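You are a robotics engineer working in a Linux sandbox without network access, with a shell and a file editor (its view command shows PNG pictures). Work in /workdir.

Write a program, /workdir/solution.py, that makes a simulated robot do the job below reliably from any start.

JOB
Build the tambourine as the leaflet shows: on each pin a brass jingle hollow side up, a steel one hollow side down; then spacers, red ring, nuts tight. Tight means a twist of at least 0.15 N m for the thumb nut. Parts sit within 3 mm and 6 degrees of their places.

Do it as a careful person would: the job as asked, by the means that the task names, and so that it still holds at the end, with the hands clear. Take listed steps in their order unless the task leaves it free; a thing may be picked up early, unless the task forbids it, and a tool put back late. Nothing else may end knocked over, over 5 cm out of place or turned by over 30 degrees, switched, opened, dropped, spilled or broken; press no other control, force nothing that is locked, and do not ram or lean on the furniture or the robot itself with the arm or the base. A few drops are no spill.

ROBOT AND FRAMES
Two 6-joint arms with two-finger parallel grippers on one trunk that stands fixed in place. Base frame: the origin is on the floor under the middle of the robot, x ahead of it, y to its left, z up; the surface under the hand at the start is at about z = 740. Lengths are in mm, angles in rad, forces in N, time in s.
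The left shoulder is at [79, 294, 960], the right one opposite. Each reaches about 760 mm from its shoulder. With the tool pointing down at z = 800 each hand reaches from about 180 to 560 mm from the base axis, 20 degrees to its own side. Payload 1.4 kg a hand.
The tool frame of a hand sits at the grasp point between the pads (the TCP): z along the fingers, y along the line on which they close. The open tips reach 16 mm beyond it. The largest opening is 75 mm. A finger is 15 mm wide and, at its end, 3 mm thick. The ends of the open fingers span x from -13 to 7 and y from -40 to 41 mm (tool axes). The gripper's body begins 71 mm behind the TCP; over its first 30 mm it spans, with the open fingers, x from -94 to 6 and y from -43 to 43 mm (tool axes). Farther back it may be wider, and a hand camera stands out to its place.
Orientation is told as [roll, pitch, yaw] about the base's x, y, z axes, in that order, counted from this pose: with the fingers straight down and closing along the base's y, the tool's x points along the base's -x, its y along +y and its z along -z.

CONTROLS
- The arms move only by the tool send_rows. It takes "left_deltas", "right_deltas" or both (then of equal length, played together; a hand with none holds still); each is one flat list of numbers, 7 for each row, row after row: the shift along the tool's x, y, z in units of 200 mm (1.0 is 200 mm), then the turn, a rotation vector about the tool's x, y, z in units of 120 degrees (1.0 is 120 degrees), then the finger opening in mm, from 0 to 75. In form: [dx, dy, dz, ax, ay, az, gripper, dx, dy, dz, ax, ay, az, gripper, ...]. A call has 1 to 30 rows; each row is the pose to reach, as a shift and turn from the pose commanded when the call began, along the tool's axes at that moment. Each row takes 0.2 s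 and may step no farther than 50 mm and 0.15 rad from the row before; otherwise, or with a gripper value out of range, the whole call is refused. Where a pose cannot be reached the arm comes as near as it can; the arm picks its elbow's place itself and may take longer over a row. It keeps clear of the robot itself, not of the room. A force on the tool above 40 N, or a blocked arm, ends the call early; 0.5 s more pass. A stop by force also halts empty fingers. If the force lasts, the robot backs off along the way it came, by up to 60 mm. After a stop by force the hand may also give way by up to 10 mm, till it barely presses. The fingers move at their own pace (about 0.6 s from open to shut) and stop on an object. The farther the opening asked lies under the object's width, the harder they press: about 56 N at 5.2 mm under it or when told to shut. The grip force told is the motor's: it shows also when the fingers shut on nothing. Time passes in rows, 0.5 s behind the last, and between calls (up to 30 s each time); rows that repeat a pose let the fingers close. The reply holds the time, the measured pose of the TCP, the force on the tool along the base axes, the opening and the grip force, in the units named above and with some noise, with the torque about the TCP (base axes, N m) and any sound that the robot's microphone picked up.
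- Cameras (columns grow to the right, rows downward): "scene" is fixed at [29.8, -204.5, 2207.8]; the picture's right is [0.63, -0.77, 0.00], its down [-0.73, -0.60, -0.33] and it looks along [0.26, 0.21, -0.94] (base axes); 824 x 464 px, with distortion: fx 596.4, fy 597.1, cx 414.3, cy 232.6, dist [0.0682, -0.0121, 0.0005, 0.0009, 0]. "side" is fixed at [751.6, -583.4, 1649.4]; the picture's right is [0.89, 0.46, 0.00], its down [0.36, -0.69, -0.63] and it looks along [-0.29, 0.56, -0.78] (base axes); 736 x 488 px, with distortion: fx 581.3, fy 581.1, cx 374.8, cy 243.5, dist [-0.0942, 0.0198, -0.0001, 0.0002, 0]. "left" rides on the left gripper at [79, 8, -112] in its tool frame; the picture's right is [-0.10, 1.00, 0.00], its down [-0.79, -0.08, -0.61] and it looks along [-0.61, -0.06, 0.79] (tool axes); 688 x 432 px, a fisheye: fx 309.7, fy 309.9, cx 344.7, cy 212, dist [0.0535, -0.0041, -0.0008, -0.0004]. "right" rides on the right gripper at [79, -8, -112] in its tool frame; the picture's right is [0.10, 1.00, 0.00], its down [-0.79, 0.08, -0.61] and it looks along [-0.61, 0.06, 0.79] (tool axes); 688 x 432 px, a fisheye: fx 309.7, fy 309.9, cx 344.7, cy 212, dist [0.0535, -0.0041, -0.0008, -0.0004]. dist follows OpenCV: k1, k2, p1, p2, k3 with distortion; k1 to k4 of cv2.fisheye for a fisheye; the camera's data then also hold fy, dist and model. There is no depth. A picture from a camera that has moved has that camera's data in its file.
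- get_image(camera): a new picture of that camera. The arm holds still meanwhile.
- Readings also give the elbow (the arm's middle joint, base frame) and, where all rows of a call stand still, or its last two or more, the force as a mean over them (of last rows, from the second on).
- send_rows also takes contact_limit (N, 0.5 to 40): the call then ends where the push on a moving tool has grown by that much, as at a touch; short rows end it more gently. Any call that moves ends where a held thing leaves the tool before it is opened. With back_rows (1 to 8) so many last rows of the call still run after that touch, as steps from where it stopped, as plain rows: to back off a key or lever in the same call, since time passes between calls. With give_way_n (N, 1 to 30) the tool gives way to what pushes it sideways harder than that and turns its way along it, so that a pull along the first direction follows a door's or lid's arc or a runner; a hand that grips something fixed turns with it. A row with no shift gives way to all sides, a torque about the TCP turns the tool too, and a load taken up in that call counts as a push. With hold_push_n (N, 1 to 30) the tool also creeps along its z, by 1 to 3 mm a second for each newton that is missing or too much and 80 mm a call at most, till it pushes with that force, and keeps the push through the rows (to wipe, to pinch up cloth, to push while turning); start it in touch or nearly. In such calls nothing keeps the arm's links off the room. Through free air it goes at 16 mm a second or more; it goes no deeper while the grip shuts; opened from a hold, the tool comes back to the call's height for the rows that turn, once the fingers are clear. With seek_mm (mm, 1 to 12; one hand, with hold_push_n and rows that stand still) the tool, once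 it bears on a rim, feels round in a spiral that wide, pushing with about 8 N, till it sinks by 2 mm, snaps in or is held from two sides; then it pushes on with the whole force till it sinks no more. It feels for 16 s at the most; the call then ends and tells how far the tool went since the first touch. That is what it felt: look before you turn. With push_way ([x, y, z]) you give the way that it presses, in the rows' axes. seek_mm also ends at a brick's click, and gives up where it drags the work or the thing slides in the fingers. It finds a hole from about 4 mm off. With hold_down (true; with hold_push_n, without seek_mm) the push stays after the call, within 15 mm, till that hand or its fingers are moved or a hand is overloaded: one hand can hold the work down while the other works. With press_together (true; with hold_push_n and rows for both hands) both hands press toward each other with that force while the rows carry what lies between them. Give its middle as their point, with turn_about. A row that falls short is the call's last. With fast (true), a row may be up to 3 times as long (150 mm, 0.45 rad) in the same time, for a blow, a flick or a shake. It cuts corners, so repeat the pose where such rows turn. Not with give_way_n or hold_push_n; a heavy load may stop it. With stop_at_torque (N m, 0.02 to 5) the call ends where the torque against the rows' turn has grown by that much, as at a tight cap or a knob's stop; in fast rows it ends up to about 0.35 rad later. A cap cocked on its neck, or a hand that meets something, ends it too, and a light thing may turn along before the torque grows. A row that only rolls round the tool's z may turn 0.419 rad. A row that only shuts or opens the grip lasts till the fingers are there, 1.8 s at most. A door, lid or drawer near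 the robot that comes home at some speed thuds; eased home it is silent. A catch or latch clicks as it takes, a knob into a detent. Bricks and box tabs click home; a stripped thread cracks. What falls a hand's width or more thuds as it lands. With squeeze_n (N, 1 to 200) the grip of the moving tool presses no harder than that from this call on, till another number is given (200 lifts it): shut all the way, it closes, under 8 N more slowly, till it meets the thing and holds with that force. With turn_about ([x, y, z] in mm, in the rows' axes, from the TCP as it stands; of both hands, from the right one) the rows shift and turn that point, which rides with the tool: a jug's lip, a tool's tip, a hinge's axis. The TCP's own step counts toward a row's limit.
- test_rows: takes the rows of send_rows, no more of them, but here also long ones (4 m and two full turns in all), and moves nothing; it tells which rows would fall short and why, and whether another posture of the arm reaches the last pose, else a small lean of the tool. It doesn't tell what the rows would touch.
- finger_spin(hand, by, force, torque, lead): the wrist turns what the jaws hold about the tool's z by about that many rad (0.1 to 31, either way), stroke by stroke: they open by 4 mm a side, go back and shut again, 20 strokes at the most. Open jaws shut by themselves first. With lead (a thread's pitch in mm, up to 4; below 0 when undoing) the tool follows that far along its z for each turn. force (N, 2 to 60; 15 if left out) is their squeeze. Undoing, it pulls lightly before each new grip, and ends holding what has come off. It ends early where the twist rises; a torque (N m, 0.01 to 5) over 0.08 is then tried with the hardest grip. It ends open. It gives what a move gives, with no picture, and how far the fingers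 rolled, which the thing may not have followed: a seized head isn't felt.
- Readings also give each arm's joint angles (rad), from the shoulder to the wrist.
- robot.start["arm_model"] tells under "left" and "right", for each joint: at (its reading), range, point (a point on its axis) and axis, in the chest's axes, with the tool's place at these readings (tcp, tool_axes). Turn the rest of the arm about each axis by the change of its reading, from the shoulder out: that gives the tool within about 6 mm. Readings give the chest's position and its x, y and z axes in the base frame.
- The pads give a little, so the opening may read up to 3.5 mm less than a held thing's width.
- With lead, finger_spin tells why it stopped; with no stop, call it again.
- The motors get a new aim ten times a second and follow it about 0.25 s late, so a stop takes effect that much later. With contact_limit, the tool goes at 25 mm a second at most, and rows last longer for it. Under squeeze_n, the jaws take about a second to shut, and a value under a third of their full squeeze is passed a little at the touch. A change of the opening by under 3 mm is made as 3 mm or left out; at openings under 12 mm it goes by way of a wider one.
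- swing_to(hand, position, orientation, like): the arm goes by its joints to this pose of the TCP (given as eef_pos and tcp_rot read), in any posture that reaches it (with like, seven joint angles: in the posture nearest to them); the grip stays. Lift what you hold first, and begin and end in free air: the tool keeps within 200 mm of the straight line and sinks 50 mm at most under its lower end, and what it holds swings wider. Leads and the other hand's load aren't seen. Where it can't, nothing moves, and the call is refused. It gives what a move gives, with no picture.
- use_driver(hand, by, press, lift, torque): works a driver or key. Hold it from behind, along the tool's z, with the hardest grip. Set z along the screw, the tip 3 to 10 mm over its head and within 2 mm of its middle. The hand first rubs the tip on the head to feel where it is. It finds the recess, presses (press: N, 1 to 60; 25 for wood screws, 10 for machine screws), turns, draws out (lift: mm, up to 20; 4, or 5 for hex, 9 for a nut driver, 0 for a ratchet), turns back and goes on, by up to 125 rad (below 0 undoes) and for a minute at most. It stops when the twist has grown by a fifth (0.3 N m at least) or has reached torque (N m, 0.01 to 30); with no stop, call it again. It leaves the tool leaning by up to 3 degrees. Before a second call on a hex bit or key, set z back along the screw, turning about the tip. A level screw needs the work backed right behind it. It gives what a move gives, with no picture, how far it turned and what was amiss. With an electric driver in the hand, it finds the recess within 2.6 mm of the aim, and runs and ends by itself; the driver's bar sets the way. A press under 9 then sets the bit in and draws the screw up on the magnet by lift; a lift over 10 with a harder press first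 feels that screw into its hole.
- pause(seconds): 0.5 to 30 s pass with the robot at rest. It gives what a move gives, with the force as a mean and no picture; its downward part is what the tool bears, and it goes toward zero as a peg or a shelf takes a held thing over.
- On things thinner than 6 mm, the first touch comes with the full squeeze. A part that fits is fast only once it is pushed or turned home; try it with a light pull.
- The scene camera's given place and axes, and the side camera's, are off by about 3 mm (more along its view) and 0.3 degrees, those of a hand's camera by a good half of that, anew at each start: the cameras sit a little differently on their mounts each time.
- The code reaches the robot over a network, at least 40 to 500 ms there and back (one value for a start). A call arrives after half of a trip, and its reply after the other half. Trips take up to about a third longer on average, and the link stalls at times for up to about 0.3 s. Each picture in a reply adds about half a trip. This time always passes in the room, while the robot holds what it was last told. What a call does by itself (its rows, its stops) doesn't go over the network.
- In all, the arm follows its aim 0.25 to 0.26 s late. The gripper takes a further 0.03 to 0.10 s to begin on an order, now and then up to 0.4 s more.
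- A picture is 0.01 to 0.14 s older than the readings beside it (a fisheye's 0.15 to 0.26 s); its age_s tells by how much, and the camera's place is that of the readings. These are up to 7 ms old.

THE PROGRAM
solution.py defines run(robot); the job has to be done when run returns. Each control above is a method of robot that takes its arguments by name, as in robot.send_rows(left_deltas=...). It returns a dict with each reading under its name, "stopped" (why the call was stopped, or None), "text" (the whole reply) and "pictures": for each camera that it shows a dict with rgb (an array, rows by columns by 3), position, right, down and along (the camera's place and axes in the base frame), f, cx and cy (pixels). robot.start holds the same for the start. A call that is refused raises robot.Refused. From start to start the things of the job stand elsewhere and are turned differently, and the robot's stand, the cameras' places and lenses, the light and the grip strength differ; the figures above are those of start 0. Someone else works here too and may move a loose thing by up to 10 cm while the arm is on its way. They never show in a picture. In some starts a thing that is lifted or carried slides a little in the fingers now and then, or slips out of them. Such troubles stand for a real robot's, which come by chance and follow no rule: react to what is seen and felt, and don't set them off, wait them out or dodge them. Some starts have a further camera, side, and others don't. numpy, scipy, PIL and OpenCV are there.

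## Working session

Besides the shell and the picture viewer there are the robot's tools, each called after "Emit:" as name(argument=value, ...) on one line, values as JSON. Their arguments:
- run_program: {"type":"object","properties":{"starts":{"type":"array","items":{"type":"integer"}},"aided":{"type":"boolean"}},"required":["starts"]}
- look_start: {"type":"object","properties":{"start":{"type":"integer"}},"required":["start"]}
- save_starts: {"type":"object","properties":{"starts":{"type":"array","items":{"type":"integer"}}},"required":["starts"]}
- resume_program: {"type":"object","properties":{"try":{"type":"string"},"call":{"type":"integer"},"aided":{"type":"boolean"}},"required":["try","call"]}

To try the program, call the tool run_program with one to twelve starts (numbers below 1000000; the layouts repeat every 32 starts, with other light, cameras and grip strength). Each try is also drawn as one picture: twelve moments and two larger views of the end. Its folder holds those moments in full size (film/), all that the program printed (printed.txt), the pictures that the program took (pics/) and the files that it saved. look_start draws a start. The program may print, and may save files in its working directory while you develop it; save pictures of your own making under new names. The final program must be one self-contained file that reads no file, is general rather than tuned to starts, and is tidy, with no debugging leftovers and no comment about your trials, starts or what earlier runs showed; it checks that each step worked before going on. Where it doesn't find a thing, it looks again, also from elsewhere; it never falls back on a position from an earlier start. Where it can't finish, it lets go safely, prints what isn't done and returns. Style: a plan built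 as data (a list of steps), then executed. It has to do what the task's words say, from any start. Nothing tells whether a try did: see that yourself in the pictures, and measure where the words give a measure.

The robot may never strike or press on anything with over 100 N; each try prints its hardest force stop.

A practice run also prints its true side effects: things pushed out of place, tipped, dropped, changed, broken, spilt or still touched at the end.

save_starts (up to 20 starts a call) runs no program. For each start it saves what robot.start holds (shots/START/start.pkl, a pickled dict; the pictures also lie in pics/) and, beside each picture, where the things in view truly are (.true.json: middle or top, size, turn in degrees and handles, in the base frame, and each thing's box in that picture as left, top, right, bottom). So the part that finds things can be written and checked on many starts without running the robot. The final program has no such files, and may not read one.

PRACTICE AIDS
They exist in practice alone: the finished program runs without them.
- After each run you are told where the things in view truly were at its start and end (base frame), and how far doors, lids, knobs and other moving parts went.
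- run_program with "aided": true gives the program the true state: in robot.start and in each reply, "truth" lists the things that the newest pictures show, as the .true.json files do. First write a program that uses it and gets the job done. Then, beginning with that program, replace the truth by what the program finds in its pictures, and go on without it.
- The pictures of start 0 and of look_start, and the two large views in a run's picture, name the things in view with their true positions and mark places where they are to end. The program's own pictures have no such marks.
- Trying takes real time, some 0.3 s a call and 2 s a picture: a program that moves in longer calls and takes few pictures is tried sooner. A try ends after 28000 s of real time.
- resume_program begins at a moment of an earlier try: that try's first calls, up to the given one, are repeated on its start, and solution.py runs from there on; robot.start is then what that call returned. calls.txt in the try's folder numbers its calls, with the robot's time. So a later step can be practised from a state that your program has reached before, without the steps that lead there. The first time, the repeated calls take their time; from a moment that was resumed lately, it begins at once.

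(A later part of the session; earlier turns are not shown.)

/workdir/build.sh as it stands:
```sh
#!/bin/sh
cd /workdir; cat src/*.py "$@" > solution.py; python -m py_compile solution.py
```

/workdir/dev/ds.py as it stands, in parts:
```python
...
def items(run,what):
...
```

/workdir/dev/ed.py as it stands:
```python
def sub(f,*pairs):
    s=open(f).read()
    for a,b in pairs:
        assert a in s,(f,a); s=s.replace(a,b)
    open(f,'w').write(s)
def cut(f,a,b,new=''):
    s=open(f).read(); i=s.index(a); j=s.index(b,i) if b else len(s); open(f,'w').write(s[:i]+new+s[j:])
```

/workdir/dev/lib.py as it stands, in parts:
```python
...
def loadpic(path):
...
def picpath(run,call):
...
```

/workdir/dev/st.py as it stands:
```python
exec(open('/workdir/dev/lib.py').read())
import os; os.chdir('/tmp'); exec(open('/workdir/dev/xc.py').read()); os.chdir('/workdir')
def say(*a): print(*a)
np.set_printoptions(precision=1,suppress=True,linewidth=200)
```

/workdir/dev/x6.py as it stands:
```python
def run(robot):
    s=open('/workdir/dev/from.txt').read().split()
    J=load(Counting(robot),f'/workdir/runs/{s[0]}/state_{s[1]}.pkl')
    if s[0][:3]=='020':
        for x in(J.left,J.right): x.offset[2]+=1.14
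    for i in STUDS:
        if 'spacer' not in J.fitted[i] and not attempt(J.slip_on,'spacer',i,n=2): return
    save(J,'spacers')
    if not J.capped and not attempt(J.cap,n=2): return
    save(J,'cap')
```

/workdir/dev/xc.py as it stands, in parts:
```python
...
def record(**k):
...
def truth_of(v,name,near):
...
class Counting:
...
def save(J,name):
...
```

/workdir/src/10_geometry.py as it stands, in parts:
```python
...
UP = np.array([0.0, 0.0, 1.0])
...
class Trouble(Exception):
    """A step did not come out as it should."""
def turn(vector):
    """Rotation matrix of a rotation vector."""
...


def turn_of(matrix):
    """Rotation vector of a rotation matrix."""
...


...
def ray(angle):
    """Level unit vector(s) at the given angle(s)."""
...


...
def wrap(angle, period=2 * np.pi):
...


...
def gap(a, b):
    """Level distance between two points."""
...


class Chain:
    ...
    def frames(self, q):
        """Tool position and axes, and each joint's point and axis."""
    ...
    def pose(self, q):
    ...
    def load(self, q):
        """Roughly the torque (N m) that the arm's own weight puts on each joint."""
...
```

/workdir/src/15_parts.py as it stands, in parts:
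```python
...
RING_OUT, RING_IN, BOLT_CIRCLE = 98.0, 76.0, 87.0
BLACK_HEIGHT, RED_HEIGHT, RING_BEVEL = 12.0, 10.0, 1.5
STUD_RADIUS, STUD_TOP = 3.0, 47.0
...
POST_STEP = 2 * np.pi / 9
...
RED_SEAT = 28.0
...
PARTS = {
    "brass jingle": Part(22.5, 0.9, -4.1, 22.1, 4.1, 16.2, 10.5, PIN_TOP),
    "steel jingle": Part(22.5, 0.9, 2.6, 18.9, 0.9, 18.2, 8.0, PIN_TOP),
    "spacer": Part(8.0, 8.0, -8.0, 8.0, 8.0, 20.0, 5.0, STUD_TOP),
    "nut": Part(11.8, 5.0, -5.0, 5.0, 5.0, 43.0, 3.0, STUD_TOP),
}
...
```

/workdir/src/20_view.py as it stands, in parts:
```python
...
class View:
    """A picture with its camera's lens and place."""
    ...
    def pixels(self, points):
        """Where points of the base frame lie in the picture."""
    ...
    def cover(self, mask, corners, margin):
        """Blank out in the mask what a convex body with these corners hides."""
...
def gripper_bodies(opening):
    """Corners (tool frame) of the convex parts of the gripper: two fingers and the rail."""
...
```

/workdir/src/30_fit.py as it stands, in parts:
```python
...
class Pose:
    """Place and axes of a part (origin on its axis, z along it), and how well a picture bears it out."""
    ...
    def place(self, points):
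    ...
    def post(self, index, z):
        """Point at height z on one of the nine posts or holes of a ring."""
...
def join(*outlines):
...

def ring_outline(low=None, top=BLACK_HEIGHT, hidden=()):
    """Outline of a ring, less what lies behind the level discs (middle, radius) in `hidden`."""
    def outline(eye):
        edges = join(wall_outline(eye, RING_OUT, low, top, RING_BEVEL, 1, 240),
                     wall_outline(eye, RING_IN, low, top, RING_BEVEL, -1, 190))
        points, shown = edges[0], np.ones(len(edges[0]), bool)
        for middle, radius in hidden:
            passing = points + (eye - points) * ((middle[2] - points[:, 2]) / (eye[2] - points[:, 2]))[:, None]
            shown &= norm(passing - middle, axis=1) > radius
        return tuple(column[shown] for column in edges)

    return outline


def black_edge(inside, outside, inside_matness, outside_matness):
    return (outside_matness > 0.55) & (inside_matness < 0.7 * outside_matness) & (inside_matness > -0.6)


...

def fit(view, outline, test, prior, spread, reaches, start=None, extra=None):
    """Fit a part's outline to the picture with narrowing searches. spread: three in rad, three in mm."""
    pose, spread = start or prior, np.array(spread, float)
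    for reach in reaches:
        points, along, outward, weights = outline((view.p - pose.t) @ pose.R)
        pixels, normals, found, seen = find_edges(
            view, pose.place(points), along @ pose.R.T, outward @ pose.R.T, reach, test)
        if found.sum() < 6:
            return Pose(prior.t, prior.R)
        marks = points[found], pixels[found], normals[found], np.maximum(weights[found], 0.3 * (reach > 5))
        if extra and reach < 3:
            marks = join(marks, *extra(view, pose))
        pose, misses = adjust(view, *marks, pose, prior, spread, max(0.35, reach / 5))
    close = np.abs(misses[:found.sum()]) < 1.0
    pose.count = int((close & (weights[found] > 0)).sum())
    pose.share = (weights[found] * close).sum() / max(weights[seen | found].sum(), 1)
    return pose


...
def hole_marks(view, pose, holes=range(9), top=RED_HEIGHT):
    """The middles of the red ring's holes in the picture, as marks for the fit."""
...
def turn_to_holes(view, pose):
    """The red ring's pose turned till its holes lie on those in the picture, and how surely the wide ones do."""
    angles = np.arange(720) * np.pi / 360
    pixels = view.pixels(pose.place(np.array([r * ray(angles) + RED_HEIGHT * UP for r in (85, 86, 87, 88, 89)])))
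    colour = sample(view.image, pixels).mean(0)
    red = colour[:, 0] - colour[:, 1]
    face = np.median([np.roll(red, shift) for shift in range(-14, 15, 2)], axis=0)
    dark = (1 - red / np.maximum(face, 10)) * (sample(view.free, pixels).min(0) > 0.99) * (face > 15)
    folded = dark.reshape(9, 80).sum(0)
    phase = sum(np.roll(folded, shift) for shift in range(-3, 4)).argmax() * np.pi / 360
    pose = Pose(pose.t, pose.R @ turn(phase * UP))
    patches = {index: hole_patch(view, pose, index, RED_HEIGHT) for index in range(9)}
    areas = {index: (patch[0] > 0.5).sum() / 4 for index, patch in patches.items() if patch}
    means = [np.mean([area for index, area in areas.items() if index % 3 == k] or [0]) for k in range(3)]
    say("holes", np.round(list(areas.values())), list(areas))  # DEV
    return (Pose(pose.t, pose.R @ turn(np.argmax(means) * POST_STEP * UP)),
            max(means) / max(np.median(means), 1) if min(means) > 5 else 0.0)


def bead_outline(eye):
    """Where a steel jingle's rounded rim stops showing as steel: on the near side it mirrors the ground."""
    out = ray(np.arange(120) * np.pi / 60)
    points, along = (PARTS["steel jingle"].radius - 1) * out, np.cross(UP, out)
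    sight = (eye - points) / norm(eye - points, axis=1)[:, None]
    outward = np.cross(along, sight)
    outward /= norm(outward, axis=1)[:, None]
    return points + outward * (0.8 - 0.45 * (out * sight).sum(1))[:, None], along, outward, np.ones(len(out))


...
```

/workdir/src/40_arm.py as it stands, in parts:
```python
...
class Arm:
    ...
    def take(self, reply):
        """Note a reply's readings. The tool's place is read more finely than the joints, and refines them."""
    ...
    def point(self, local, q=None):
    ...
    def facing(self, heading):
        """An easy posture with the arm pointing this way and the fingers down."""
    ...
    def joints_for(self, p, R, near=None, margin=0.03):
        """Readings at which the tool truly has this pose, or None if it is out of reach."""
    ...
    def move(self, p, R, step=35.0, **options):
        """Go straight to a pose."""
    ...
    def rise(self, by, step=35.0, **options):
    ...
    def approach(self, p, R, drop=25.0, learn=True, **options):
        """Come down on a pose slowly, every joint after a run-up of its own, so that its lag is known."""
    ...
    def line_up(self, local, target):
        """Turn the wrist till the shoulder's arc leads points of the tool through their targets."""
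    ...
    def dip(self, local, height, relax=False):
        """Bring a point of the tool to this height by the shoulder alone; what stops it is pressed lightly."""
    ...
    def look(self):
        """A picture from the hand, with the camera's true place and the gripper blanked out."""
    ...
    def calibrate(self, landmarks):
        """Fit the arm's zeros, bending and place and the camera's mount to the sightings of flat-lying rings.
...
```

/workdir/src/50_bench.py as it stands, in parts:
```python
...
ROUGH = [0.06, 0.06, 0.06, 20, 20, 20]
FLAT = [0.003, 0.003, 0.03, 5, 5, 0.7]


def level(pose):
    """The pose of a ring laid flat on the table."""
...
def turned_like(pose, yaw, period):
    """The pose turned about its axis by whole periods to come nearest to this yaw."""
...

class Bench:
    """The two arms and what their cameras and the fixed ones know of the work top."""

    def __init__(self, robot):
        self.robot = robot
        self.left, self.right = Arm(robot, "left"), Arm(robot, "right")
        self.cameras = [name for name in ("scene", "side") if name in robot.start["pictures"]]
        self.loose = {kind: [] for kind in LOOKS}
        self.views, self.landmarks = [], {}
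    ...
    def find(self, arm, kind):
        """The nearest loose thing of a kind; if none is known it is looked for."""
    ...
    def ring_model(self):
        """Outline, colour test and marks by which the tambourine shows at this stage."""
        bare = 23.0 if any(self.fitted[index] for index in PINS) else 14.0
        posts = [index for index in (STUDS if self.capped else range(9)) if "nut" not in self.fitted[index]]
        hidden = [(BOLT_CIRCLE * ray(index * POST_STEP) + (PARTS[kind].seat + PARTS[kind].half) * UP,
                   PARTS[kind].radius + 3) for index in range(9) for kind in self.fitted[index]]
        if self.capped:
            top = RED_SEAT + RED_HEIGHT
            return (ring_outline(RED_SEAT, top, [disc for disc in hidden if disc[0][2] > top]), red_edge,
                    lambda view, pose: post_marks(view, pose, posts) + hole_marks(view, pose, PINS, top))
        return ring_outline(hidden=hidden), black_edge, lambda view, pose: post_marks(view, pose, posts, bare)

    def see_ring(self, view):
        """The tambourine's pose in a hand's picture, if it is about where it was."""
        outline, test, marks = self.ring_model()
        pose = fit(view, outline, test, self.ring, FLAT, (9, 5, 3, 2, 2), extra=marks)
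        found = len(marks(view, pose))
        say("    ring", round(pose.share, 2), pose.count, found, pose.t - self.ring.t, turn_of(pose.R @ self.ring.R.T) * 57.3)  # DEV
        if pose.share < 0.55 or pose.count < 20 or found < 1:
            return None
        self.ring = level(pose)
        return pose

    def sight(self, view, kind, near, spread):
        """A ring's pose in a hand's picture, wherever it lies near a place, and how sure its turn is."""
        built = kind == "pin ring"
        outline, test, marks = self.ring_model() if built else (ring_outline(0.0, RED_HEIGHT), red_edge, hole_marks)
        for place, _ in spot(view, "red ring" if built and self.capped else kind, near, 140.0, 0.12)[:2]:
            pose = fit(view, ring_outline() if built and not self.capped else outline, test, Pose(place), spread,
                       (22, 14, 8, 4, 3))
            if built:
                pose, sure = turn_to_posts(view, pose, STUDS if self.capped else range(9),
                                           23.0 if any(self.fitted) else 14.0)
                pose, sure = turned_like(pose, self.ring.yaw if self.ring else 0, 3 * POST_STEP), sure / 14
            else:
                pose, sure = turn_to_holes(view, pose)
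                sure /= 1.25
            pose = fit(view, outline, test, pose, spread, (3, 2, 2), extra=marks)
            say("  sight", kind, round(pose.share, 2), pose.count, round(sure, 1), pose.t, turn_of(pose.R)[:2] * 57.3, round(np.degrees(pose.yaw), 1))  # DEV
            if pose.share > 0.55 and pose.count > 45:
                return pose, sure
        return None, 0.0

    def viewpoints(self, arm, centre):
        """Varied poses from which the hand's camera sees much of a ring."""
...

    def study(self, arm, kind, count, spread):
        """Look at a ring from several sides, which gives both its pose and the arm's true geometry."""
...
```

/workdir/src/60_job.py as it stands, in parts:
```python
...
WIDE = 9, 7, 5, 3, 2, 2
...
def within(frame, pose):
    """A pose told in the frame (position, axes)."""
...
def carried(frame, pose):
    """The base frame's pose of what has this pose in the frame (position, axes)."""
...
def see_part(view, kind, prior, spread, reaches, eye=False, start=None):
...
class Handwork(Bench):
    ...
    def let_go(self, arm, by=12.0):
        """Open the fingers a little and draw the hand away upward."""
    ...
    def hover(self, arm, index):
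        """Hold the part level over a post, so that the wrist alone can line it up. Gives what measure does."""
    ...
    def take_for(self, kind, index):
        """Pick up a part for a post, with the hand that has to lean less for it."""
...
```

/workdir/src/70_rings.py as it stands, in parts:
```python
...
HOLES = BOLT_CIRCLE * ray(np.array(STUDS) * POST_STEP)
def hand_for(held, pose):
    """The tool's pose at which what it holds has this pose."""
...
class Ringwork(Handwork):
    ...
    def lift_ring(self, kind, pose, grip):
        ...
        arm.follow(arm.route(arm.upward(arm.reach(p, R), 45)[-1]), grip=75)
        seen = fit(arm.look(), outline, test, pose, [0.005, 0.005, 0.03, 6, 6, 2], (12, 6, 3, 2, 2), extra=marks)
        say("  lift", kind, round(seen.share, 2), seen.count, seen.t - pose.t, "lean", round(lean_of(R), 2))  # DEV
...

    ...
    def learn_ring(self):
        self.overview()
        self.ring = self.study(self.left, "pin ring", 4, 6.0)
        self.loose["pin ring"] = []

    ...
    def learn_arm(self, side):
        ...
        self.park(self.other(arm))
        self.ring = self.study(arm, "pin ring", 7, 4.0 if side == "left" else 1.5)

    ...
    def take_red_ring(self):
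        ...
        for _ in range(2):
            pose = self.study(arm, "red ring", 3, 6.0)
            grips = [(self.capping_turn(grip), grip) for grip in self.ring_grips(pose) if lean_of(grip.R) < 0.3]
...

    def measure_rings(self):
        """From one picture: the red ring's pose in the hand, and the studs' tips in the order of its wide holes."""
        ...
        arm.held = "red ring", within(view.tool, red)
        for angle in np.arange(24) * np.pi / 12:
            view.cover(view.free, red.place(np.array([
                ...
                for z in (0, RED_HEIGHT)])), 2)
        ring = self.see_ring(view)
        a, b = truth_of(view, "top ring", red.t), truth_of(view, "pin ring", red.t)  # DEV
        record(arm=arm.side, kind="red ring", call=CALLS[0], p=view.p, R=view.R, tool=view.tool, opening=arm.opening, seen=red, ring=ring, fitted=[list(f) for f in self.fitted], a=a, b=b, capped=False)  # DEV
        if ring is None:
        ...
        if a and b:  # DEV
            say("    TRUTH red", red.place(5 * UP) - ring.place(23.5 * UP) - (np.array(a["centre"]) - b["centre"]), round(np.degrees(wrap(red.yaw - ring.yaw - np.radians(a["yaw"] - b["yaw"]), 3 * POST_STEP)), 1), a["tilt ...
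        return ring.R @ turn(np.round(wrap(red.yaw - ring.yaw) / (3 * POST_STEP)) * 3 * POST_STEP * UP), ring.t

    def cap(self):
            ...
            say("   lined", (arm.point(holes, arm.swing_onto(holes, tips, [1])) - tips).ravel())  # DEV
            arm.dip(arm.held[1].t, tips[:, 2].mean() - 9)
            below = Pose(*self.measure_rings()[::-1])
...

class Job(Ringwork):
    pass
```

```bash
cd /workdir
python - <<'E'
exec(open('dev/ed.py').read())
sub('src/15_parts.py',("BLACK_HEIGHT, RED_HEIGHT, RING_BEVEL = 12.0, 10.0, 1.5","BLACK_HEIGHT, RED_HEIGHT = 12.0, 10.0\nBLACK_BEVEL, RED_BEVEL = 1.5, 2.3"))
sub('src/30_fit.py',
("def ring_outline(low=None, top=BLACK_HEIGHT, hidden=()):","def ring_outline(low=None, top=BLACK_HEIGHT, bevel=BLACK_BEVEL, hidden=()):"),
("low, top, RING_BEVEL, 1, 240","low, top, bevel, 1, 240"),("low, top, RING_BEVEL, -1, 190","low, top, bevel, -1, 190"),
("def black_edge(","RED_OUTLINE = ring_outline(0.0, RED_HEIGHT, RED_BEVEL)\n\n\ndef black_edge("),
("def fit(view, outline, test, prior, spread, reaches, start=None, extra=None):","def fit(view, outline, test, prior, spread, reaches, start=None, extra=None, fixed=()):"),
("        if found.sum() < 6:","        if found.sum() + 3 * len(fixed) < 6:"),
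("""        if extra and reach < 3:
            marks = join(marks, *extra(view, pose))
""","""        marks = join(marks, *fixed, *(extra(view, pose) if extra and reach < 3 else ()))
"""),
)
cut('src/30_fit.py',"    means = [np.mean([area","def bead_outline","""    excess = np.zeros(3)
    for index, area in areas.items():
        excess[index % 3] += area - np.mean([areas[k % 9] for k in (index - 1, index + 1) if k % 9 in areas] or [area])
    say("holes", np.round(list(areas.values())), list(areas), excess)  # DEV
    return Pose(pose.t, pose.R @ turn(excess.argmax() * POST_STEP * UP)), (excess.max() - np.median(excess)) / 20


""")
sub('src/50_bench.py',("(ring_outline(0.0, RED_HEIGHT), red_edge, hole_marks)","(RED_OUTLINE, red_edge, hole_marks)"),("ring_outline(RED_SEAT, top, [disc","ring_outline(RED_SEAT, top, RED_BEVEL, [disc"),("                sure /= 1.25\n",""))
sub('src/70_rings.py',("ring_outline(0.0, RED_HEIGHT)","RED_OUTLINE"))
E
cat > dev/d9.py <<'E'
exec(open('/workdir/dev/ds.py').read())
def say(*a): pass
run='022_start28'; J=load(None,f'runs/{run}/state_spacers.pkl'); V=[]
def seated(view,pose,w):
    marks=[]
    for index,kinds in enumerate(J.fitted):
        kind=kinds[-1]; seat=BOLT_CIRCLE*ray(index*POST_STEP)+PARTS[kind].seat*UP
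        s=see_part(view,kind,Pose(pose.place(seat)),[.01,.01,.01,3,3,.5],(6,4,3,2))
        if s.share>.6 and s.count>20: marks.append(([seat]*2,[view.pixels(s.t)]*2,np.eye(2),[w]*2))
        S.append((kind,s))
    return marks
for r in pickle.load(open(f'runs/{run}/records.pkl','rb')):
    if r['kind']=='red ring':
        v=View(loadpic(picpath(run,r['call']))); v.p,v.R,v.tool=r['p'],r['R'],r['tool']
        for b in gripper_bodies(22): v.cover(v.free,b@v.tool[1].T+v.tool[0],5)
        red=fit(v,RED_OUTLINE,red_edge,Pose(**r['seen']),[.05,.05,.05,4,4,4],(5,3,2,2),extra=hole_marks)
        for angle in np.arange(24)*np.pi/12:
            v.cover(v.free,red.place(np.array([rr*ray(angle+more)+z*UP for rr in(RING_IN,RING_OUT+1) for more in(0,np.pi/12) for z in(0,RED_HEIGHT)])),2)
        V.append((v,red,r))
o,test,marks=J.ring_model()
for zs,w in((.7,0),(.7,1),(2,1),(2,3),(5,1)):
    E=[];Z=[];N=[]
    for v,red,r in V:
        S=[]; prior=level(Pose(**r['ring'])) if r['ring'] else prior
        fx=seated(v,prior,w) if w else []
        p=fit(v,o,test,prior,[.003,.003,.03,5,5,zs],(9,5,3,2,2),extra=marks,fixed=fx)
        a,b=r['a'],r['b']
        E.append([*(red.place(5*UP)-p.place(23*UP)-(np.array(a['centre'])-b['centre'])),np.degrees(wrap(red.yaw-p.yaw-np.radians(a['yaw']-b['yaw']),3*POST_STEP))]); Z.append(p.t[2]-740); N.append(len(fx))
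    E=np.array(E); hi=np.array([red.t[2]>792 for v,red,r in V])
    print(zs,w,'hover',E[hi].mean(0).round(2).tolist(),E[hi].std(0).round(2).tolist(),'dip',E[~hi].mean(0).round(2).tolist(),E[~hi].std(0).round(2).tolist(),'z',np.mean(Z).round(1),N)
print([(k[:5],round(s.share,2),s.count) for k,s in S])
E
python dev/d9.py; grep -E " ring [0-9]" runs/022_start28/log.txt | head -12
```

```text
0.7 0 hover [0.56, 0.12, -0.66, -0.19] [0.33, 0.37, 0.29, 0.26] dip [2.69, -1.7, -2.12, 0.43] [0.6, 0.53, 0.37, 0.32] z -0.9 [0, 0, 0, 0, 0, 0, 0, 0, 0, 0, 0, 0, 0, 0, 0, 0, 0, 0, 0]
0.7 1 hover [0.24, -0.0, -0.62, 0.05] [0.34, 0.36, 0.26, 0.23] dip [2.47, -1.59, -2.0, 0.66] [0.61, 0.47, 0.37, 0.16] z -1.0 [4, 4, 3, 5, 4, 3, 4, 5, 4, 4, 4, 3, 6, 4, 5, 3, 5, 4, 2]
2 1 hover [0.06, 0.04, -0.29, 0.1] [0.33, 0.36, 0.27, 0.24] dip [0.93, -0.28, -0.56, 0.41] [0.79, 0.5, 0.4, 0.19] z -1.7 [4, 4, 3, 5, 4, 3, 4, 5, 4, 4, 4, 3, 6, 4, 5, 3, 5, 4, 2]
2 3 hover [-0.15, 0.0, -0.34, 0.24] [0.33, 0.35, 0.26, 0.23] dip [0.19, 0.28, 0.01, 0.29] [0.57, 0.44, 0.28, 0.31] z -1.8 [4, 4, 3, 5, 4, 3, 4, 5, 4, 4, 4, 3, 6, 4, 5, 3, 5, 4, 2]
5 1 hover [0.04, 0.05, -0.25, 0.11] [0.33, 0.36, 0.28, 0.24] dip [0.13, 0.43, 0.24, 0.25] [0.44, 0.39, 0.31, 0.3] z -1.9 [4, 4, 3, 5, 4, 3, 4, 5, 4, 4, 4, 3, 6, 4, 5, 3, 5, 4, 2]
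[('space', np.float64(0.94), 34), ('steel', 0.0, 0), ('steel', 0.0, 0), ('space', 0.0, 0), ('steel', np.float64(0.95), 19), ('steel', np.float64(0.43), 20), ('space', np.float64(1.0), 27), ('steel', np.float64(0.52), 34), ('steel', np.float64(0.58), 40)]
718     ring 0.92 61 6 [ 2.9  2.7 -0.3] [ 0.1 -0.  -0.2]
724     ring 0.88 42 3 [-0.5  0.3 -0.3] [-0.  -0.1 -0.1]
761     ring 0.89 83 7 [-2.4 -1.7 -0.8] [0.2 0.1 0. ]
765     ring 0.84 71 6 [-0.5  1.1 -1.1] [ 0.2  0.1 -0. ]
799     ring 0.95 42 4 [ 0.9 -4.4 -0.1] [-0.  -0.  -0.2]
803     ring 0.91 42 4 [-0.1  1.8 -0.1] [0.  0.  0.5]
811     ring 0.9 47 3 [-0.9  0.9 -0.2] [0.  0.  0.2]
829   sight red ring 0.97 365 0.0 [606.3 391.9 736.3] [ 1.1 -0.5] 92.1
834   sight red ring 0.93 313 1.6 [606.1 393.3 735. ] [ 0.9 -0.8] 92.0
843   sight red ring 0.95 305 1.6 [608.  390.9 738. ] [ 1.1 -0.7] 91.7
850   sight red ring 0.96 378 0.0 [608.9 390.3 737.2] [ 0.8 -0.4] 92.2
855   sight red ring 0.97 374 0.0 [608.6 391.6 737.6] [ 0.8 -0.5] 92.1
```

```bash
cd /workdir && cat > /tmp/k.py <<'E'
exec(open('/workdir/dev/ds.py').read())
np.set_printoptions(precision=3)
J=load(None,'runs/022_start28/state_spacers.pkl'); a=J.left
q=a.facing(-0.7); p,R,P,A=a.chain.frames(q)
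for i in range(6): print(i,(P[i]-p)@R,A[i]@R,a.chain.range[i])
print(J.ring.t,np.degrees(J.ring.yaw),a.zero,a.offset)
E
python /tmp/k.py
```

```text
0 [324.236   0.028 -16.5  ] [ 0.002 -0.     1.   ] [-2.583  3.019]
1 [304.206  -0.028 -57.369] [0. 1. 0.] [-1.536  2.059]
2 [ 201.03     0.021 -300.39 ] [0. 1. 0.] [0.035 3.054]
3 [ -44.008   -0.019 -240.298] [0. 1. 0.] [-1.536  1.536]
4 [ -83.525    0.07  -166.231] [-1.  0. -0.] [0.035 3.107]
5 [ -43.927    0.066 -130.996] [-0.  0. -1.] [-2.059  2.059]
[340.668  15.675 740.   ] 7.673787256881576 [-0.001 -0.004  0.001 -0.024  0.     0.017] [-1.028  0.446  2.063]
```

```bash
cd /workdir
python - <<'E'
exec(open('dev/ed.py').read())
cut('src/50_bench.py',"    def see_ring(self, view):","    def sight(self",'''    def seated_marks(self, view):
        """The middles of the topmost parts on the posts, as marks for the fit."""
        marks = []
        for index, kinds in enumerate(self.fitted):
            for kind in kinds[-1:]:
                seat = BOLT_CIRCLE * ray(index * POST_STEP) + PARTS[kind].seat * UP
                seen = see_part(view, kind, Pose(self.ring.place(seat)), [0.01, 0.01, 0.01, 3, 3, 0.5], (6, 4, 3, 2))
                if seen.share > 0.6 and seen.count > 20:
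                    marks.append(([seat] * 2, [view.pixels(seen.t)] * 2, np.eye(2), [2.0] * 2))
        return marks

    def see_ring(self, view, covered=False):
        """The tambourine's pose in a hand's picture, if it is about where it was."""
        outline, test, marks = self.ring_model()
        fixed = self.seated_marks(view) if covered else []
        spread = [0.003, 0.003, 0.03, 5, 5, 3.5 if covered or self.capped else 0.8]
        pose = fit(view, outline, test, self.ring, spread, (9, 5, 3, 2, 2), extra=marks, fixed=fixed)
        found = len(marks(view, pose)) + len(fixed)
        say("    ring", round(pose.share, 2), pose.count, found, pose.t - self.ring.t, turn_of(pose.R @ self.ring.R.T) * 57.3)  # DEV
        if pose.share < 0.55 or pose.count + 5 * len(fixed) < 20 or found < 1:
            return None
        self.ring = level(pose)
        return pose

''')
sub('src/50_bench.py',("FLAT = [0.003, 0.003, 0.03, 5, 5, 0.7]\n",""))
cut('src/50_bench.py',"    def study(self, arm, kind, count, spread):",None,'''    def sightings(self, arm, kind, place):
        """Look at a ring from one side after another; gives each picture, the pose in it, and how sure its turn is."""
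        for p, R in self.viewpoints(arm, place):
            if arm.joints_for(p, R) is not None:
                arm.approach(p, R, grip=75)
                view = arm.look()
                seen, sure = self.sight(view, kind, place, ROUGH)
                if sure > 0.6:
                    yield view, seen, sure

    def study(self, arm, count, spread):
        """Look at the pin ring from several sides, which gives both its pose and the arm's true geometry."""
        place = self.ring.t if self.ring else self.find(arm, "pin ring")
        name, pose, votes = len(self.landmarks), None, []
        for view, seen, sure in self.sightings(arm, "pin ring", place):
            self.landmarks.setdefault(name, (Pose(place, level(seen).R), spread))
            votes.append((seen.yaw, sure))
            arm.sightings.append((name, view, turned_like(seen, self.landmarks[name][0].yaw, POST_STEP)))
            places, misfits = arm.calibrate(self.landmarks)
            pose = places[name]
            say("   misfits", misfits, pose.t - place)  # DEV
            if misfits.max() > 16 or gap(pose.t, place) > 10 + 3 * spread:
                del arm.sightings[-len(votes):]
                arm.calibrate(self.landmarks)
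                votes = []
                break
            if len(votes) == count:
                break
        if len(votes) < 2:
            self.loose["pin ring"] = []
            raise Trouble("the pin ring is not where it was seen")
        say("studied", arm.side, pose.t, np.degrees(pose.yaw), arm.zero * 1000, arm.offset)  # DEV
        return voted(pose, votes)

    def locate(self, arm, kind, place):
        """A ring's pose from the hand's pictures, as many as it takes to be sure of its turn."""
        votes = []
        for _, seen, sure in self.sightings(arm, kind, place):
            votes.append((seen.yaw, sure))
            pose = voted(level(seen), votes)
            if support(pose, votes) > 1.8 + 0.5 * sum(sure for _, sure in votes):
                break
        if not votes:
            self.loose[kind] = []
            raise Trouble(f"the {kind} is not where it was seen")
        return pose
''')
sub('src/50_bench.py',("class Bench:",'''def support(pose, votes):
    """The weight of the votes (yaw, weight) that have a ring's studs or wide holes where this pose has them."""
    return sum(weight for yaw, weight in votes if abs(wrap(yaw - pose.yaw, 3 * POST_STEP)) < POST_STEP / 2)


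def voted(pose, votes):
    return max((Pose(pose.t, pose.R @ turn(k * POST_STEP * UP)) for k in (0, 1, -1)),
               key=lambda trial: support(trial, votes))


class Bench:'''),("support(pose, votes) > 1.8 + 0.5 *","support(pose, votes) > 1.2 + 0.5 *"))
sub('src/70_rings.py',('self.study(self.left, "pin ring", 4, 6.0)','self.study(self.left, 4, 6.0)'),('self.study(arm, "pin ring", 7,','self.study(arm, 7,'),
('self.study(arm, "red ring", 3, 6.0)','self.locate(arm, "red ring", self.find(arm, "red ring"))'),
("ring = self.see_ring(view)\n","ring = self.see_ring(view, covered=True)\n"),("ring.place(23.5 * UP)","ring.place(23 * UP)"),
("[0.005, 0.005, 0.03, 6, 6, 2]","[0.005, 0.005, 0.03, 6, 6, 4]"))
cut('src/70_rings.py',"            arm.dip(arm.held[1].t, tips[:, 2].mean() - 9)","class Job",'''            for push in (10, 14):
                arm.dip(arm.held[1].t, tips[:, 2].mean() - push)
                below = Pose(*self.measure_rings()[::-1])
                depths = STUD_TOP + below.t[2] - arm.point(arm.held[1].place(HOLES))[:, 2]
                say("   dipped", push, depths, (arm.point(arm.held[1].place(HOLES)) - below.place(HOLES))[:, :2].ravel(), arm.force)  # DEV
                if not 1.0 < depths.min() < 4:
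                    break
            if depths.min() >= 4:
                break
            arm.dip(arm.held[1].t, tips[:, 2].mean() + 14, relax=True)
        else:
            raise Trouble("the red ring does not go onto the studs")
        arm.move(*hand_for(arm.held[1], Pose(below.place((RED_SEAT - 2) * UP), below.R)), 3)
        below = Pose(*self.measure_rings()[::-1])  # DEV
        say("   lowered", (arm.point(arm.held[1].place(HOLES)) - below.place(HOLES)).ravel(), arm.force)  # DEV
        self.let_go(arm, 20)
        self.capped = True
        arm.rise(30, settle=4)  # DEV
        view = arm.look()  # DEV
        outline, test, marks = self.ring_model()  # DEV
        pose = fit(view, outline, test, self.ring, [0.05, 0.05, 0.03, 5, 5, 6], (12, 7, 4, 3, 2, 2), extra=marks)  # DEV
        say("   capped", pose.share, pose.count, len(marks(view, pose)), pose.t - self.ring.t, turn_of(pose.R @ self.ring.R.T) * 57.3, truth_of(view, "top ring", pose.t))  # DEV


''')
E
echo "022_start28 spacers" > dev/from.txt; ./build.sh dev/xc.py dev/x6.py
```

```text
(no output)
```

Emit:
resume_program(try="022_start28", call=405, aided=true)

```text
start 28: the program ran to its end; ended at 888 s after 33 calls; force stops 0; side effects: tb ring is still touched; picture: runs/023_start28/film.png
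truly, at the start (base frame, mm): pin ring middle [450.0, 118.0, 763.0], turned -90.0 degrees; top ring middle [605.0, 392.0, 745.0], turned 2.0 degrees; brass jingle middle [423.0, -121.0, 761.0], turned -70.0 degrees; steel jingle middle [569.0, -68.0, 761.0], turned -70.0 degrees; brass jingle middle [449.0, -194.0, 761.0], turned -70.0 degrees; steel jingle middle [596.0, -142.0, 761.0], turned -70.0 degrees; brass jingle middle [475.0, -268.0, 761.0], turned -70.0 degrees; steel jingle middle [622.0, -215.0, 761.0], turned -70.0 degrees; brass jingle middle [496.0, -95.0, 761.0], turned -70.0 degrees; steel jingle middle [643.0, -42.0, 761.0], turned -70.0 degrees; brass jingle middle [522.0, -168.0, 761.0], turned -70.0 degrees; steel jingle middle [669.0, -116.0, 761.0], turned -70.0 degrees; brass jingle middle [548.0, -242.0, 761.0], turned -70.0 degrees; steel jingle middle [695.0, -189.0, 761.0], turned -70.0 degrees; spacer middle [659.0, 220.0, 748.0], turned -109.0 degrees; spacer middle [607.0, 131.0, 748.0], turned -130.0 degrees
truly, at the end (base frame, mm): pin ring middle [340.0, 17.0, 763.0], turned -82.0 degrees; top ring middle [340.0, 17.0, 773.0], turned -82.0 degrees; brass jingle middle [343.0, 104.0, 755.0], turned -139.0 degrees; steel jingle middle [343.0, 104.0, 760.0], turned -135.0 degrees; brass jingle middle [399.0, 82.0, 755.0], turned -144.0 degrees; steel jingle middle [399.0, 82.0, 760.0], turned 40.0 degrees; brass jingle middle [414.0, -30.0, 755.0], turned 23.0 degrees; steel jingle middle [414.0, -31.0, 760.0], turned 18.0 degrees; brass jingle middle [366.0, -67.0, 755.0], turned 149.0 degrees; steel jingle middle [366.0, -67.0, 760.0], turned 29.0 degrees; brass jingle middle [254.0, 35.0, 755.0], turned -50.0 degrees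; steel jingle middle [255.0, 36.0, 760.0], turned 53.0 degrees; brass jingle middle [262.0, -24.0, 755.0], turned -54.0 degrees; steel jingle middle [262.0, -24.0, 760.0], turned 29.0 degrees; spacer middle [307.0, -64.0, 760.0], turned 134.0 degrees; spacer middle [287.0, 87.0, 760.0], turned 128.0 degrees
```

```bash
cd /workdir && cut -c1-200 runs/023_start28/log.txt; ls runs/023_start28/film | tail -3
```

```text
0 SAVED spacers call 405
0 STEP cap () 0 call 405
829   approach left [  0.6   5.5 -10.4   5.7  -4.    3.8] [ 1.2 -0.9  0.2]
829 holes [ 0.  0.  8.  8. 23.  6.  0.  2.] [0, 1, 2, 3, 5, 6, 7, 8] [-6.4 -7.6 22.2]
829   sight red ring 0.98 378 1.4 [606.2 392.2 736.9] [ 1.1 -0.3] 92.2
834   approach left [-2.5  0.6 -4.4  2.4 -2.7 -0.3] [0.4 0.9 0.9]
834 holes [ 0. 10.  8. 10. 28. 12.  6.  6.] [0, 2, 3, 4, 5, 6, 7, 8] [-12.4 -11.4  22.4]
834   sight red ring 0.98 350 1.7 [605.8 393.5 735.6] [ 1.  -0.6] 92.1
838   lift red ring 0.94 309 [ 0.7 -3.7 -4.1] lean 0.0
842   approach left [ 2.1  3.  -4.7  1.1  2.9  4.1] [ 0.9 -0.3 -0.4]
844   closed 22.3
853   approach left [-0.1  6.5  0.6  6.  10.   2. ] [-1.1  2.7 -2.4]
853     red 0.99 304 4 [ 0.  -1.2  0.3] [-0. -1. -0.] tilt [-4.5  1.3]
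853     ring 0.97 33 8 [ 1.9 -0.4 -0.6] [-0.1  0.1 -0.4]
853     TRUTH red [-0.3  0.6 -0. ] 0.6 4
853    hover [63.1 -1.7 -1.4] [-0.6  1.1  5.8 -1.1  0.1  2.8  0.1  0.2  1.7]
857   approach left [-2.1  1.4  5.1  0.5  3.7 -4. ] [-1.2  2.4 -1.5]
857     red 0.98 299 4 [ 0.  -0.   0.1] [ 0.  -0.  -0.1] tilt [-1.8  1. ]
857     ring 0.97 30 8 [-1.6 -0.9 -1.4] [-0.   0.  -0.2]
857     TRUTH red [ 0.  -0.3 -0.3] 0.1 2
857    hover [ 37.2 -15.8   2.3] [-0.4  0.7  1.6 -0.6  0.1  1.9  0.1  0.2  3.4]
861   approach left [-1.3  1.7 -4.2  2.1  4.   2.6] [1.4 0.3 0.2]
861     red 0.93 293 4 [-0.  0. -0.] [-0.  0.  0.] tilt [-2.1  1.1]
861     ring 0.97 31 7 [ 1.4  0.7 -0.8] [0.  0.  0.2]
861     TRUTH red [-0.9  0.1 -0.5] 0.0 2
861    hover [43.8  0.1 -1.7] [ 0.1 -0.3 -0.7  0.2 -0.  -0.7 -0.  -0.1 -1.2]
863       nudge [ 0.  -1.7] [ 0.1  0.  -0.5  0.5 -0.1 -1.9]
863    lined [ 0.1 -0.4 -0.7  0.2 -0.1 -0.7 -0.1 -0.1 -1.1]
865     red 0.96 299 4 [-0.  -0.   0.1] [ 0.   0.  -0.1] tilt [ 0.7 -0.6]
865     ring 0.88 15 2 [-0.9  0.2 -1.5] [0.  0.  0.1]
865     TRUTH red [ 0.  -0.2  0.2] -0.1 1
865    dipped 10 [8.7 6.4 8.3] [-1.   0.7 -0.9  0.9 -1.2  0.9] [-1.1 -0.4  0.5]
868     red 0.95 287 4 [-0.1 -0.  -0. ] [ 0.1  0.  -0. ] tilt [-0.  0.]
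868     ring 0.0 0 3 [-0.4 -0.6 -0.1] [-0.   0.  -0.3]
868 TROUBLE the tambourine is not where it was
868 STEP cap () 1 call 427
872   approach left [ 3.7  2.6  2.3  0.2  2.9 -0.5] [-1.5  0.1 -1.4]
872     red 0.98 302 4 [ 0.1  0.  -0.1] [-0.1 -0.   0. ] tilt [-3.7  2.1]
872     ring 0.92 36 9 [ 0.5  0.1 -1.2] [-0.   0.  -0.2]
872     TRUTH red [-0.2 -0.5 -0.1] 1.0 4
872    hover [73.3  6.1  6.2] [-0.3  0.6  2.6 -0.5  0.   2.   0.   0.1  0.9]
876   approach left [-0.1  2.2 -2.7  2.6  3.6  3.6] [ 0.5  0.3 -0.2]
876     red 0.95 296 4 [-0.  0.  0.] [-0.  0.  0.] tilt [-2.   1.1]
876     ring 0.94 30 7 [ 0.  -0.2 -0.9] [-0.  0. -0.]
876     TRUTH red [-0.5  0.1  0.2] 0.2 2
876    hover [42.2 -4.7 -3.7] [ 0.  -0.1 -0.3  0.  -0.  -0.1 -0.  -0.  -0.1]
878       nudge [-4.7 -3.7] [ 3.4  0.2 -0.6 -0.6 -4.7 -7. ]
880       nudge [6.5 5.4] [-0.5 -0.4  0.7  0.9 15.2  9. ]
882       nudge [-9.8 -3. ] [ 0.5 -0.1  0.5 -1.3 -6.2 -4. ]
882    lined [ 0.3  0.1 -0.1  0.4  0.4 -0.4  0.1  0.4 -1.2]
884     red 0.96 298 4 [-0.  -0.   0.1] [ 0.   0.  -0.1] tilt [ 0.8 -0.5]
884     ring 0.88 15 2 [-1.3 -0.5 -1.8] [0.  0.  0.1]
884     TRUTH red [-0.5 -0.   0.2] -0.2 1
884    dipped 10 [7.8 5.5 7.1] [-0.5  0.8 -0.4  1.2 -0.8  1.1] [-0.6 -0.5  0.1]
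887     red 0.94 285 4 [-0.1  0.  -0.1] [ 0.1  0.  -0. ] tilt [ 0.1 -0. ]
887     ring 0.0 0 2 [ 0.8 -0.9 -1.3] [-0.   0.  -0.4]
887 TROUBLE the tambourine is not where it was
09_857s.png
10_888s.png
11_888s.png
```

```bash
cd /workdir && python - <<'E'
exec(open('dev/ed.py').read())
cut('src/70_rings.py',"    def measure_rings(self):","        for angle in np.arange(24) * np.pi / 12:",'''    def see_red_ring(self):
        """A picture from the left hand, and the pose in it of the red ring that the hand holds."""
        arm = self.left
        view = arm.look()
        red = fit(view, RED_OUTLINE, red_edge, carried(view.tool, arm.held[1]), [0.05, 0.05, 0.05, 4, 4, 4],
                  (16, 9, 5, 3, 2, 2), extra=hole_marks)
        say("    red", round(red.share, 2), red.count, len(hole_marks(view, red)), within(view.tool, red).t - arm.held[1].t, turn_of(within(view.tool, red).R @ arm.held[1].R.T) * 57.3, "tilt", red.R[:2, 2] * 57.3)  # DEV
        if red.share < 0.6 or red.count < 50:
            raise Trouble("the red ring does not show in the hand")
        arm.held = "red ring", within(view.tool, red)
        return view, red

    def ring_below(self):
        """The tambourine's pose from a picture past the held red ring, its studs in the order of the wide holes."""
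        view, red = self.see_red_ring()
''')
sub('src/70_rings.py',("record(arm=arm.side, kind=\"red ring\", call=CALLS[0], p=view.p, R=view.R, tool=view.tool, opening=arm.opening,","record(arm='left', kind=\"red ring\", call=CALLS[0], p=view.p, R=view.R, tool=view.tool, opening=22,"),
("        return ring.R @ turn(np.round(wrap(red.yaw - ring.yaw) / (3 * POST_STEP)) * 3 * POST_STEP * UP), ring.t","        return turned_like(Pose(ring.t, ring.R), red.yaw, 3 * POST_STEP)"),
("""                below = Pose(*self.measure_rings()[::-1])
                depths = STUD_TOP + below.t[2] - arm.point(arm.held[1].place(HOLES))[:, 2]
""","""                depths = (tips - self.see_red_ring()[1].place(HOLES))[:, 2]
"""),
("""        below = Pose(*self.measure_rings()[::-1])  # DEV
        say("   lowered", (arm.point(arm.held[1].place(HOLES)) - below.place(HOLES)).ravel(), arm.force)  # DEV
""","""        say("   lowered", (self.see_red_ring()[1].place(HOLES) - below.place(HOLES)).ravel(), arm.force)  # DEV
"""),
("            below = Pose(*self.measure_rings()[::-1])\n","            below = self.ring_below()\n"))
E
./build.sh dev/xc.py dev/x6.py
```

```text
(no output)
```

Emit:
resume_program(try="022_start28", call=405, aided=true)

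```text
start 28: the program ran to its end; ended at 876 s after 28 calls; force stops 0; side effects: none; picture: runs/024_start28/film.png
truly, at the start (base frame, mm): pin ring middle [450.0, 118.0, 763.0], turned -90.0 degrees; top ring middle [605.0, 392.0, 745.0], turned 2.0 degrees; brass jingle middle [423.0, -121.0, 761.0], turned -70.0 degrees; steel jingle middle [569.0, -68.0, 761.0], turned -70.0 degrees; brass jingle middle [449.0, -194.0, 761.0], turned -70.0 degrees; steel jingle middle [596.0, -142.0, 761.0], turned -70.0 degrees; brass jingle middle [475.0, -268.0, 761.0], turned -70.0 degrees; steel jingle middle [622.0, -215.0, 761.0], turned -70.0 degrees; brass jingle middle [496.0, -95.0, 761.0], turned -70.0 degrees; steel jingle middle [643.0, -42.0, 761.0], turned -70.0 degrees; brass jingle middle [522.0, -168.0, 761.0], turned -70.0 degrees; steel jingle middle [669.0, -116.0, 761.0], turned -70.0 degrees; brass jingle middle [548.0, -242.0, 761.0], turned -70.0 degrees; steel jingle middle [695.0, -189.0, 761.0], turned -70.0 degrees; spacer middle [659.0, 220.0, 748.0], turned -109.0 degrees; spacer middle [607.0, 131.0, 748.0], turned -130.0 degrees
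truly, at the end (base frame, mm): pin ring middle [340.0, 17.0, 763.0], turned -82.0 degrees; top ring middle [340.0, 17.0, 773.0], turned -82.0 degrees; brass jingle middle [343.0, 104.0, 755.0], turned -139.0 degrees; steel jingle middle [343.0, 104.0, 760.0], turned -135.0 degrees; brass jingle middle [399.0, 82.0, 755.0], turned -144.0 degrees; steel jingle middle [399.0, 82.0, 760.0], turned 40.0 degrees; brass jingle middle [414.0, -30.0, 755.0], turned 23.0 degrees; steel jingle middle [414.0, -31.0, 760.0], turned 18.0 degrees; brass jingle middle [366.0, -67.0, 755.0], turned 149.0 degrees; steel jingle middle [366.0, -67.0, 760.0], turned 29.0 degrees; brass jingle middle [254.0, 35.0, 755.0], turned -50.0 degrees; steel jingle middle [255.0, 36.0, 760.0], turned 53.0 degrees; brass jingle middle [262.0, -24.0, 755.0], turned -54.0 degrees; steel jingle middle [262.0, -24.0, 760.0], turned 29.0 degrees; spacer middle [307.0, -64.0, 760.0], turned 134.0 degrees; spacer middle [428.0, 29.0, 760.0], turned 169.0 degrees
```

```bash
cd /workdir && cut -c1-260 runs/024_start28/log.txt | grep -vE "approach|nudge|holes| red 0"; cp runs/022_start28/state_home.pkl runs/024_start28/
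```

```text
0 SAVED spacers call 405
0 STEP cap () 0 call 405
829   sight red ring 0.98 376 1.6 [606.1 392.5 736.9] [ 1.1 -0.3] 92.3
835   sight red ring 0.98 349 1.7 [605.9 392.6 735.6] [ 1.1 -0.7] 92.0
839   lift red ring 0.96 324 [ 1.5 -1.9 -3.1] lean 0.0
844   closed 22.3
854     ring 0.97 33 8 [ 1.1 -1.2 -0.7] [-0.   0.  -0.4]
854     TRUTH red [-1.1 -0.4 -0.3] 0.7 4
854    hover [62.  -7.2 -0.7] [-0.7  1.3  5.9 -1.2  0.1  3.2  0.1  0.3  3. ]
858     ring 0.97 31 7 [-0.3  0.2 -0.9] [-0.   0.  -0.1]
858     TRUTH red [-0.5 -0.3 -0.1] 0.3 2
858    hover [36.8 -9.5  0.2] [-0.3  0.7  2.  -0.6  0.1  1.8  0.1  0.2  2.5]
862     ring 0.97 31 7 [-0.   0.2 -1. ] [-0.  0.  0.]
862     TRUTH red [ 0.1 -0.6 -0. ] 0.1 2
862    hover [36.6 -2.8 -0.3] [-0.1  0.2  0.6 -0.2  0.   0.6  0.   0.   0.5]
866    lined [-0.1  0.2  1.1 -0.2  0.1  1.1 -0.1  0.1  0.7]
867    dipped 10 [9.4 6.9 8.3] [-1.3  2.2 -1.5  1.7 -1.   1.8] [-1.5  0.6  0.3]
870    lowered [-0.4 -1.2 28.1 -0.2 -0.9 28.  -0.6 -0.9 28.3] [-0.3  0.7  1.4]
876    capped 0.9427890345649581 329 5 [-0.3 -0.5 -1.2] [-0.1 -0.1 -0.2] {'name': 'top ring', 'centre': [340.0, 17.0, 773.0], 'size': [196.0, 198.0, 10.0], 'yaw': -82.0, 'tilt': 0, 'foot_top_z': [768.0, 778.0]}
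876 SAVED cap call 433
```

```bash
cd /workdir && cat > dev/x7.py <<'E'
def run(robot):
    s=open('/workdir/dev/from.txt').read().split()
    J=load(Counting(robot),f'/workdir/runs/{s[0]}/state_{s[1]}.pkl'); a=J.left; index=0
    J.take_for('nut',index)
    mouth,tip,sight=J.hover(a,index)
    a.line_up(mouth,tip); save(J,'hover')
    def rep(w):
        v=a.look(); s=see_part(v,'nut',carried(v.tool,a.held[1]),[.03,.03,.03,3,3,3],WIDE,True); r=J.see_ring(v)
        say(w,'tcp',a.point(mouth)-tip,'force',a.force,'q5',a.q[5],'open',a.opening,'nut',round(s.share,2),s.count,r and s.t-r.post(index,0),turn_of(s.R)[:2]*57.3)
    a.dip(mouth,tip[2]-8); rep('dipped'); save(J,'dipped')
    for k in range(4):
        r=J.robot.finger_spin(hand='left',by=6.3,force=15,lead=1.0,torque=0.25); a.take(r); say(r['text']); a.aim=a.q.copy(); a.adrift=True
        J.robot.pause(seconds=1); rep('spun')
    a.rise(30,10)
E
echo "024_start28 cap" > dev/from.txt; ./build.sh dev/xc.py dev/x7.py
```

```text
(no output)
```

Emit:
resume_program(try="024_start28", call=433, aided=true)

```text
start 28: the program ran to its end; ended at 1025 s after 29 calls; force stops 0; side effects: tb nut1 is still touched; picture: runs/025_start28/film.png
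truly, at the start (base frame, mm): pin ring middle [450.0, 118.0, 763.0], turned -90.0 degrees; top ring middle [605.0, 392.0, 745.0], turned 2.0 degrees; brass jingle middle [423.0, -121.0, 761.0], turned -70.0 degrees; steel jingle middle [569.0, -68.0, 761.0], turned -70.0 degrees; brass jingle middle [449.0, -194.0, 761.0], turned -70.0 degrees; steel jingle middle [596.0, -142.0, 761.0], turned -70.0 degrees; brass jingle middle [475.0, -268.0, 761.0], turned -70.0 degrees; steel jingle middle [622.0, -215.0, 761.0], turned -70.0 degrees; brass jingle middle [496.0, -95.0, 761.0], turned -70.0 degrees; steel jingle middle [643.0, -42.0, 761.0], turned -70.0 degrees; brass jingle middle [522.0, -168.0, 761.0], turned -70.0 degrees; steel jingle middle [669.0, -116.0, 761.0], turned -70.0 degrees; brass jingle middle [548.0, -242.0, 761.0], turned -70.0 degrees; steel jingle middle [695.0, -189.0, 761.0], turned -70.0 degrees; spacer middle [659.0, 220.0, 748.0], turned -109.0 degrees; spacer middle [607.0, 131.0, 748.0], turned -130.0 degrees
truly, at the end (base frame, mm): pin ring middle [345.0, -6.0, 764.0], turned -66.0 degrees; top ring middle [345.0, -6.0, 774.0], turned -66.0 degrees; brass jingle middle [324.0, 80.0, 756.0], turned -124.0 degrees; steel jingle middle [324.0, 80.0, 761.0], turned -120.0 degrees; brass jingle middle [384.0, 73.0, 756.0], turned -129.0 degrees; steel jingle middle [384.0, 73.0, 762.0], turned 55.0 degrees; brass jingle middle [429.0, -31.0, 756.0], turned 39.0 degrees; steel jingle middle [429.0, -31.0, 762.0], turned 33.0 degrees; brass jingle middle [393.0, -79.0, 756.0], turned 164.0 degrees; steel jingle middle [393.0, -79.0, 761.0], turned 44.0 degrees; brass jingle middle [256.0, -12.0, 755.0], turned -35.0 degrees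; steel jingle middle [256.0, -12.0, 760.0], turned 67.0 degrees; brass jingle middle [281.0, -67.0, 755.0], turned -39.0 degrees; steel jingle middle [281.0, -67.0, 760.0], turned 44.0 degrees; spacer middle [336.0, -93.0, 760.0], turned 151.0 degrees; spacer middle [274.0, 46.0, 760.0], turned 142.0 degrees
```

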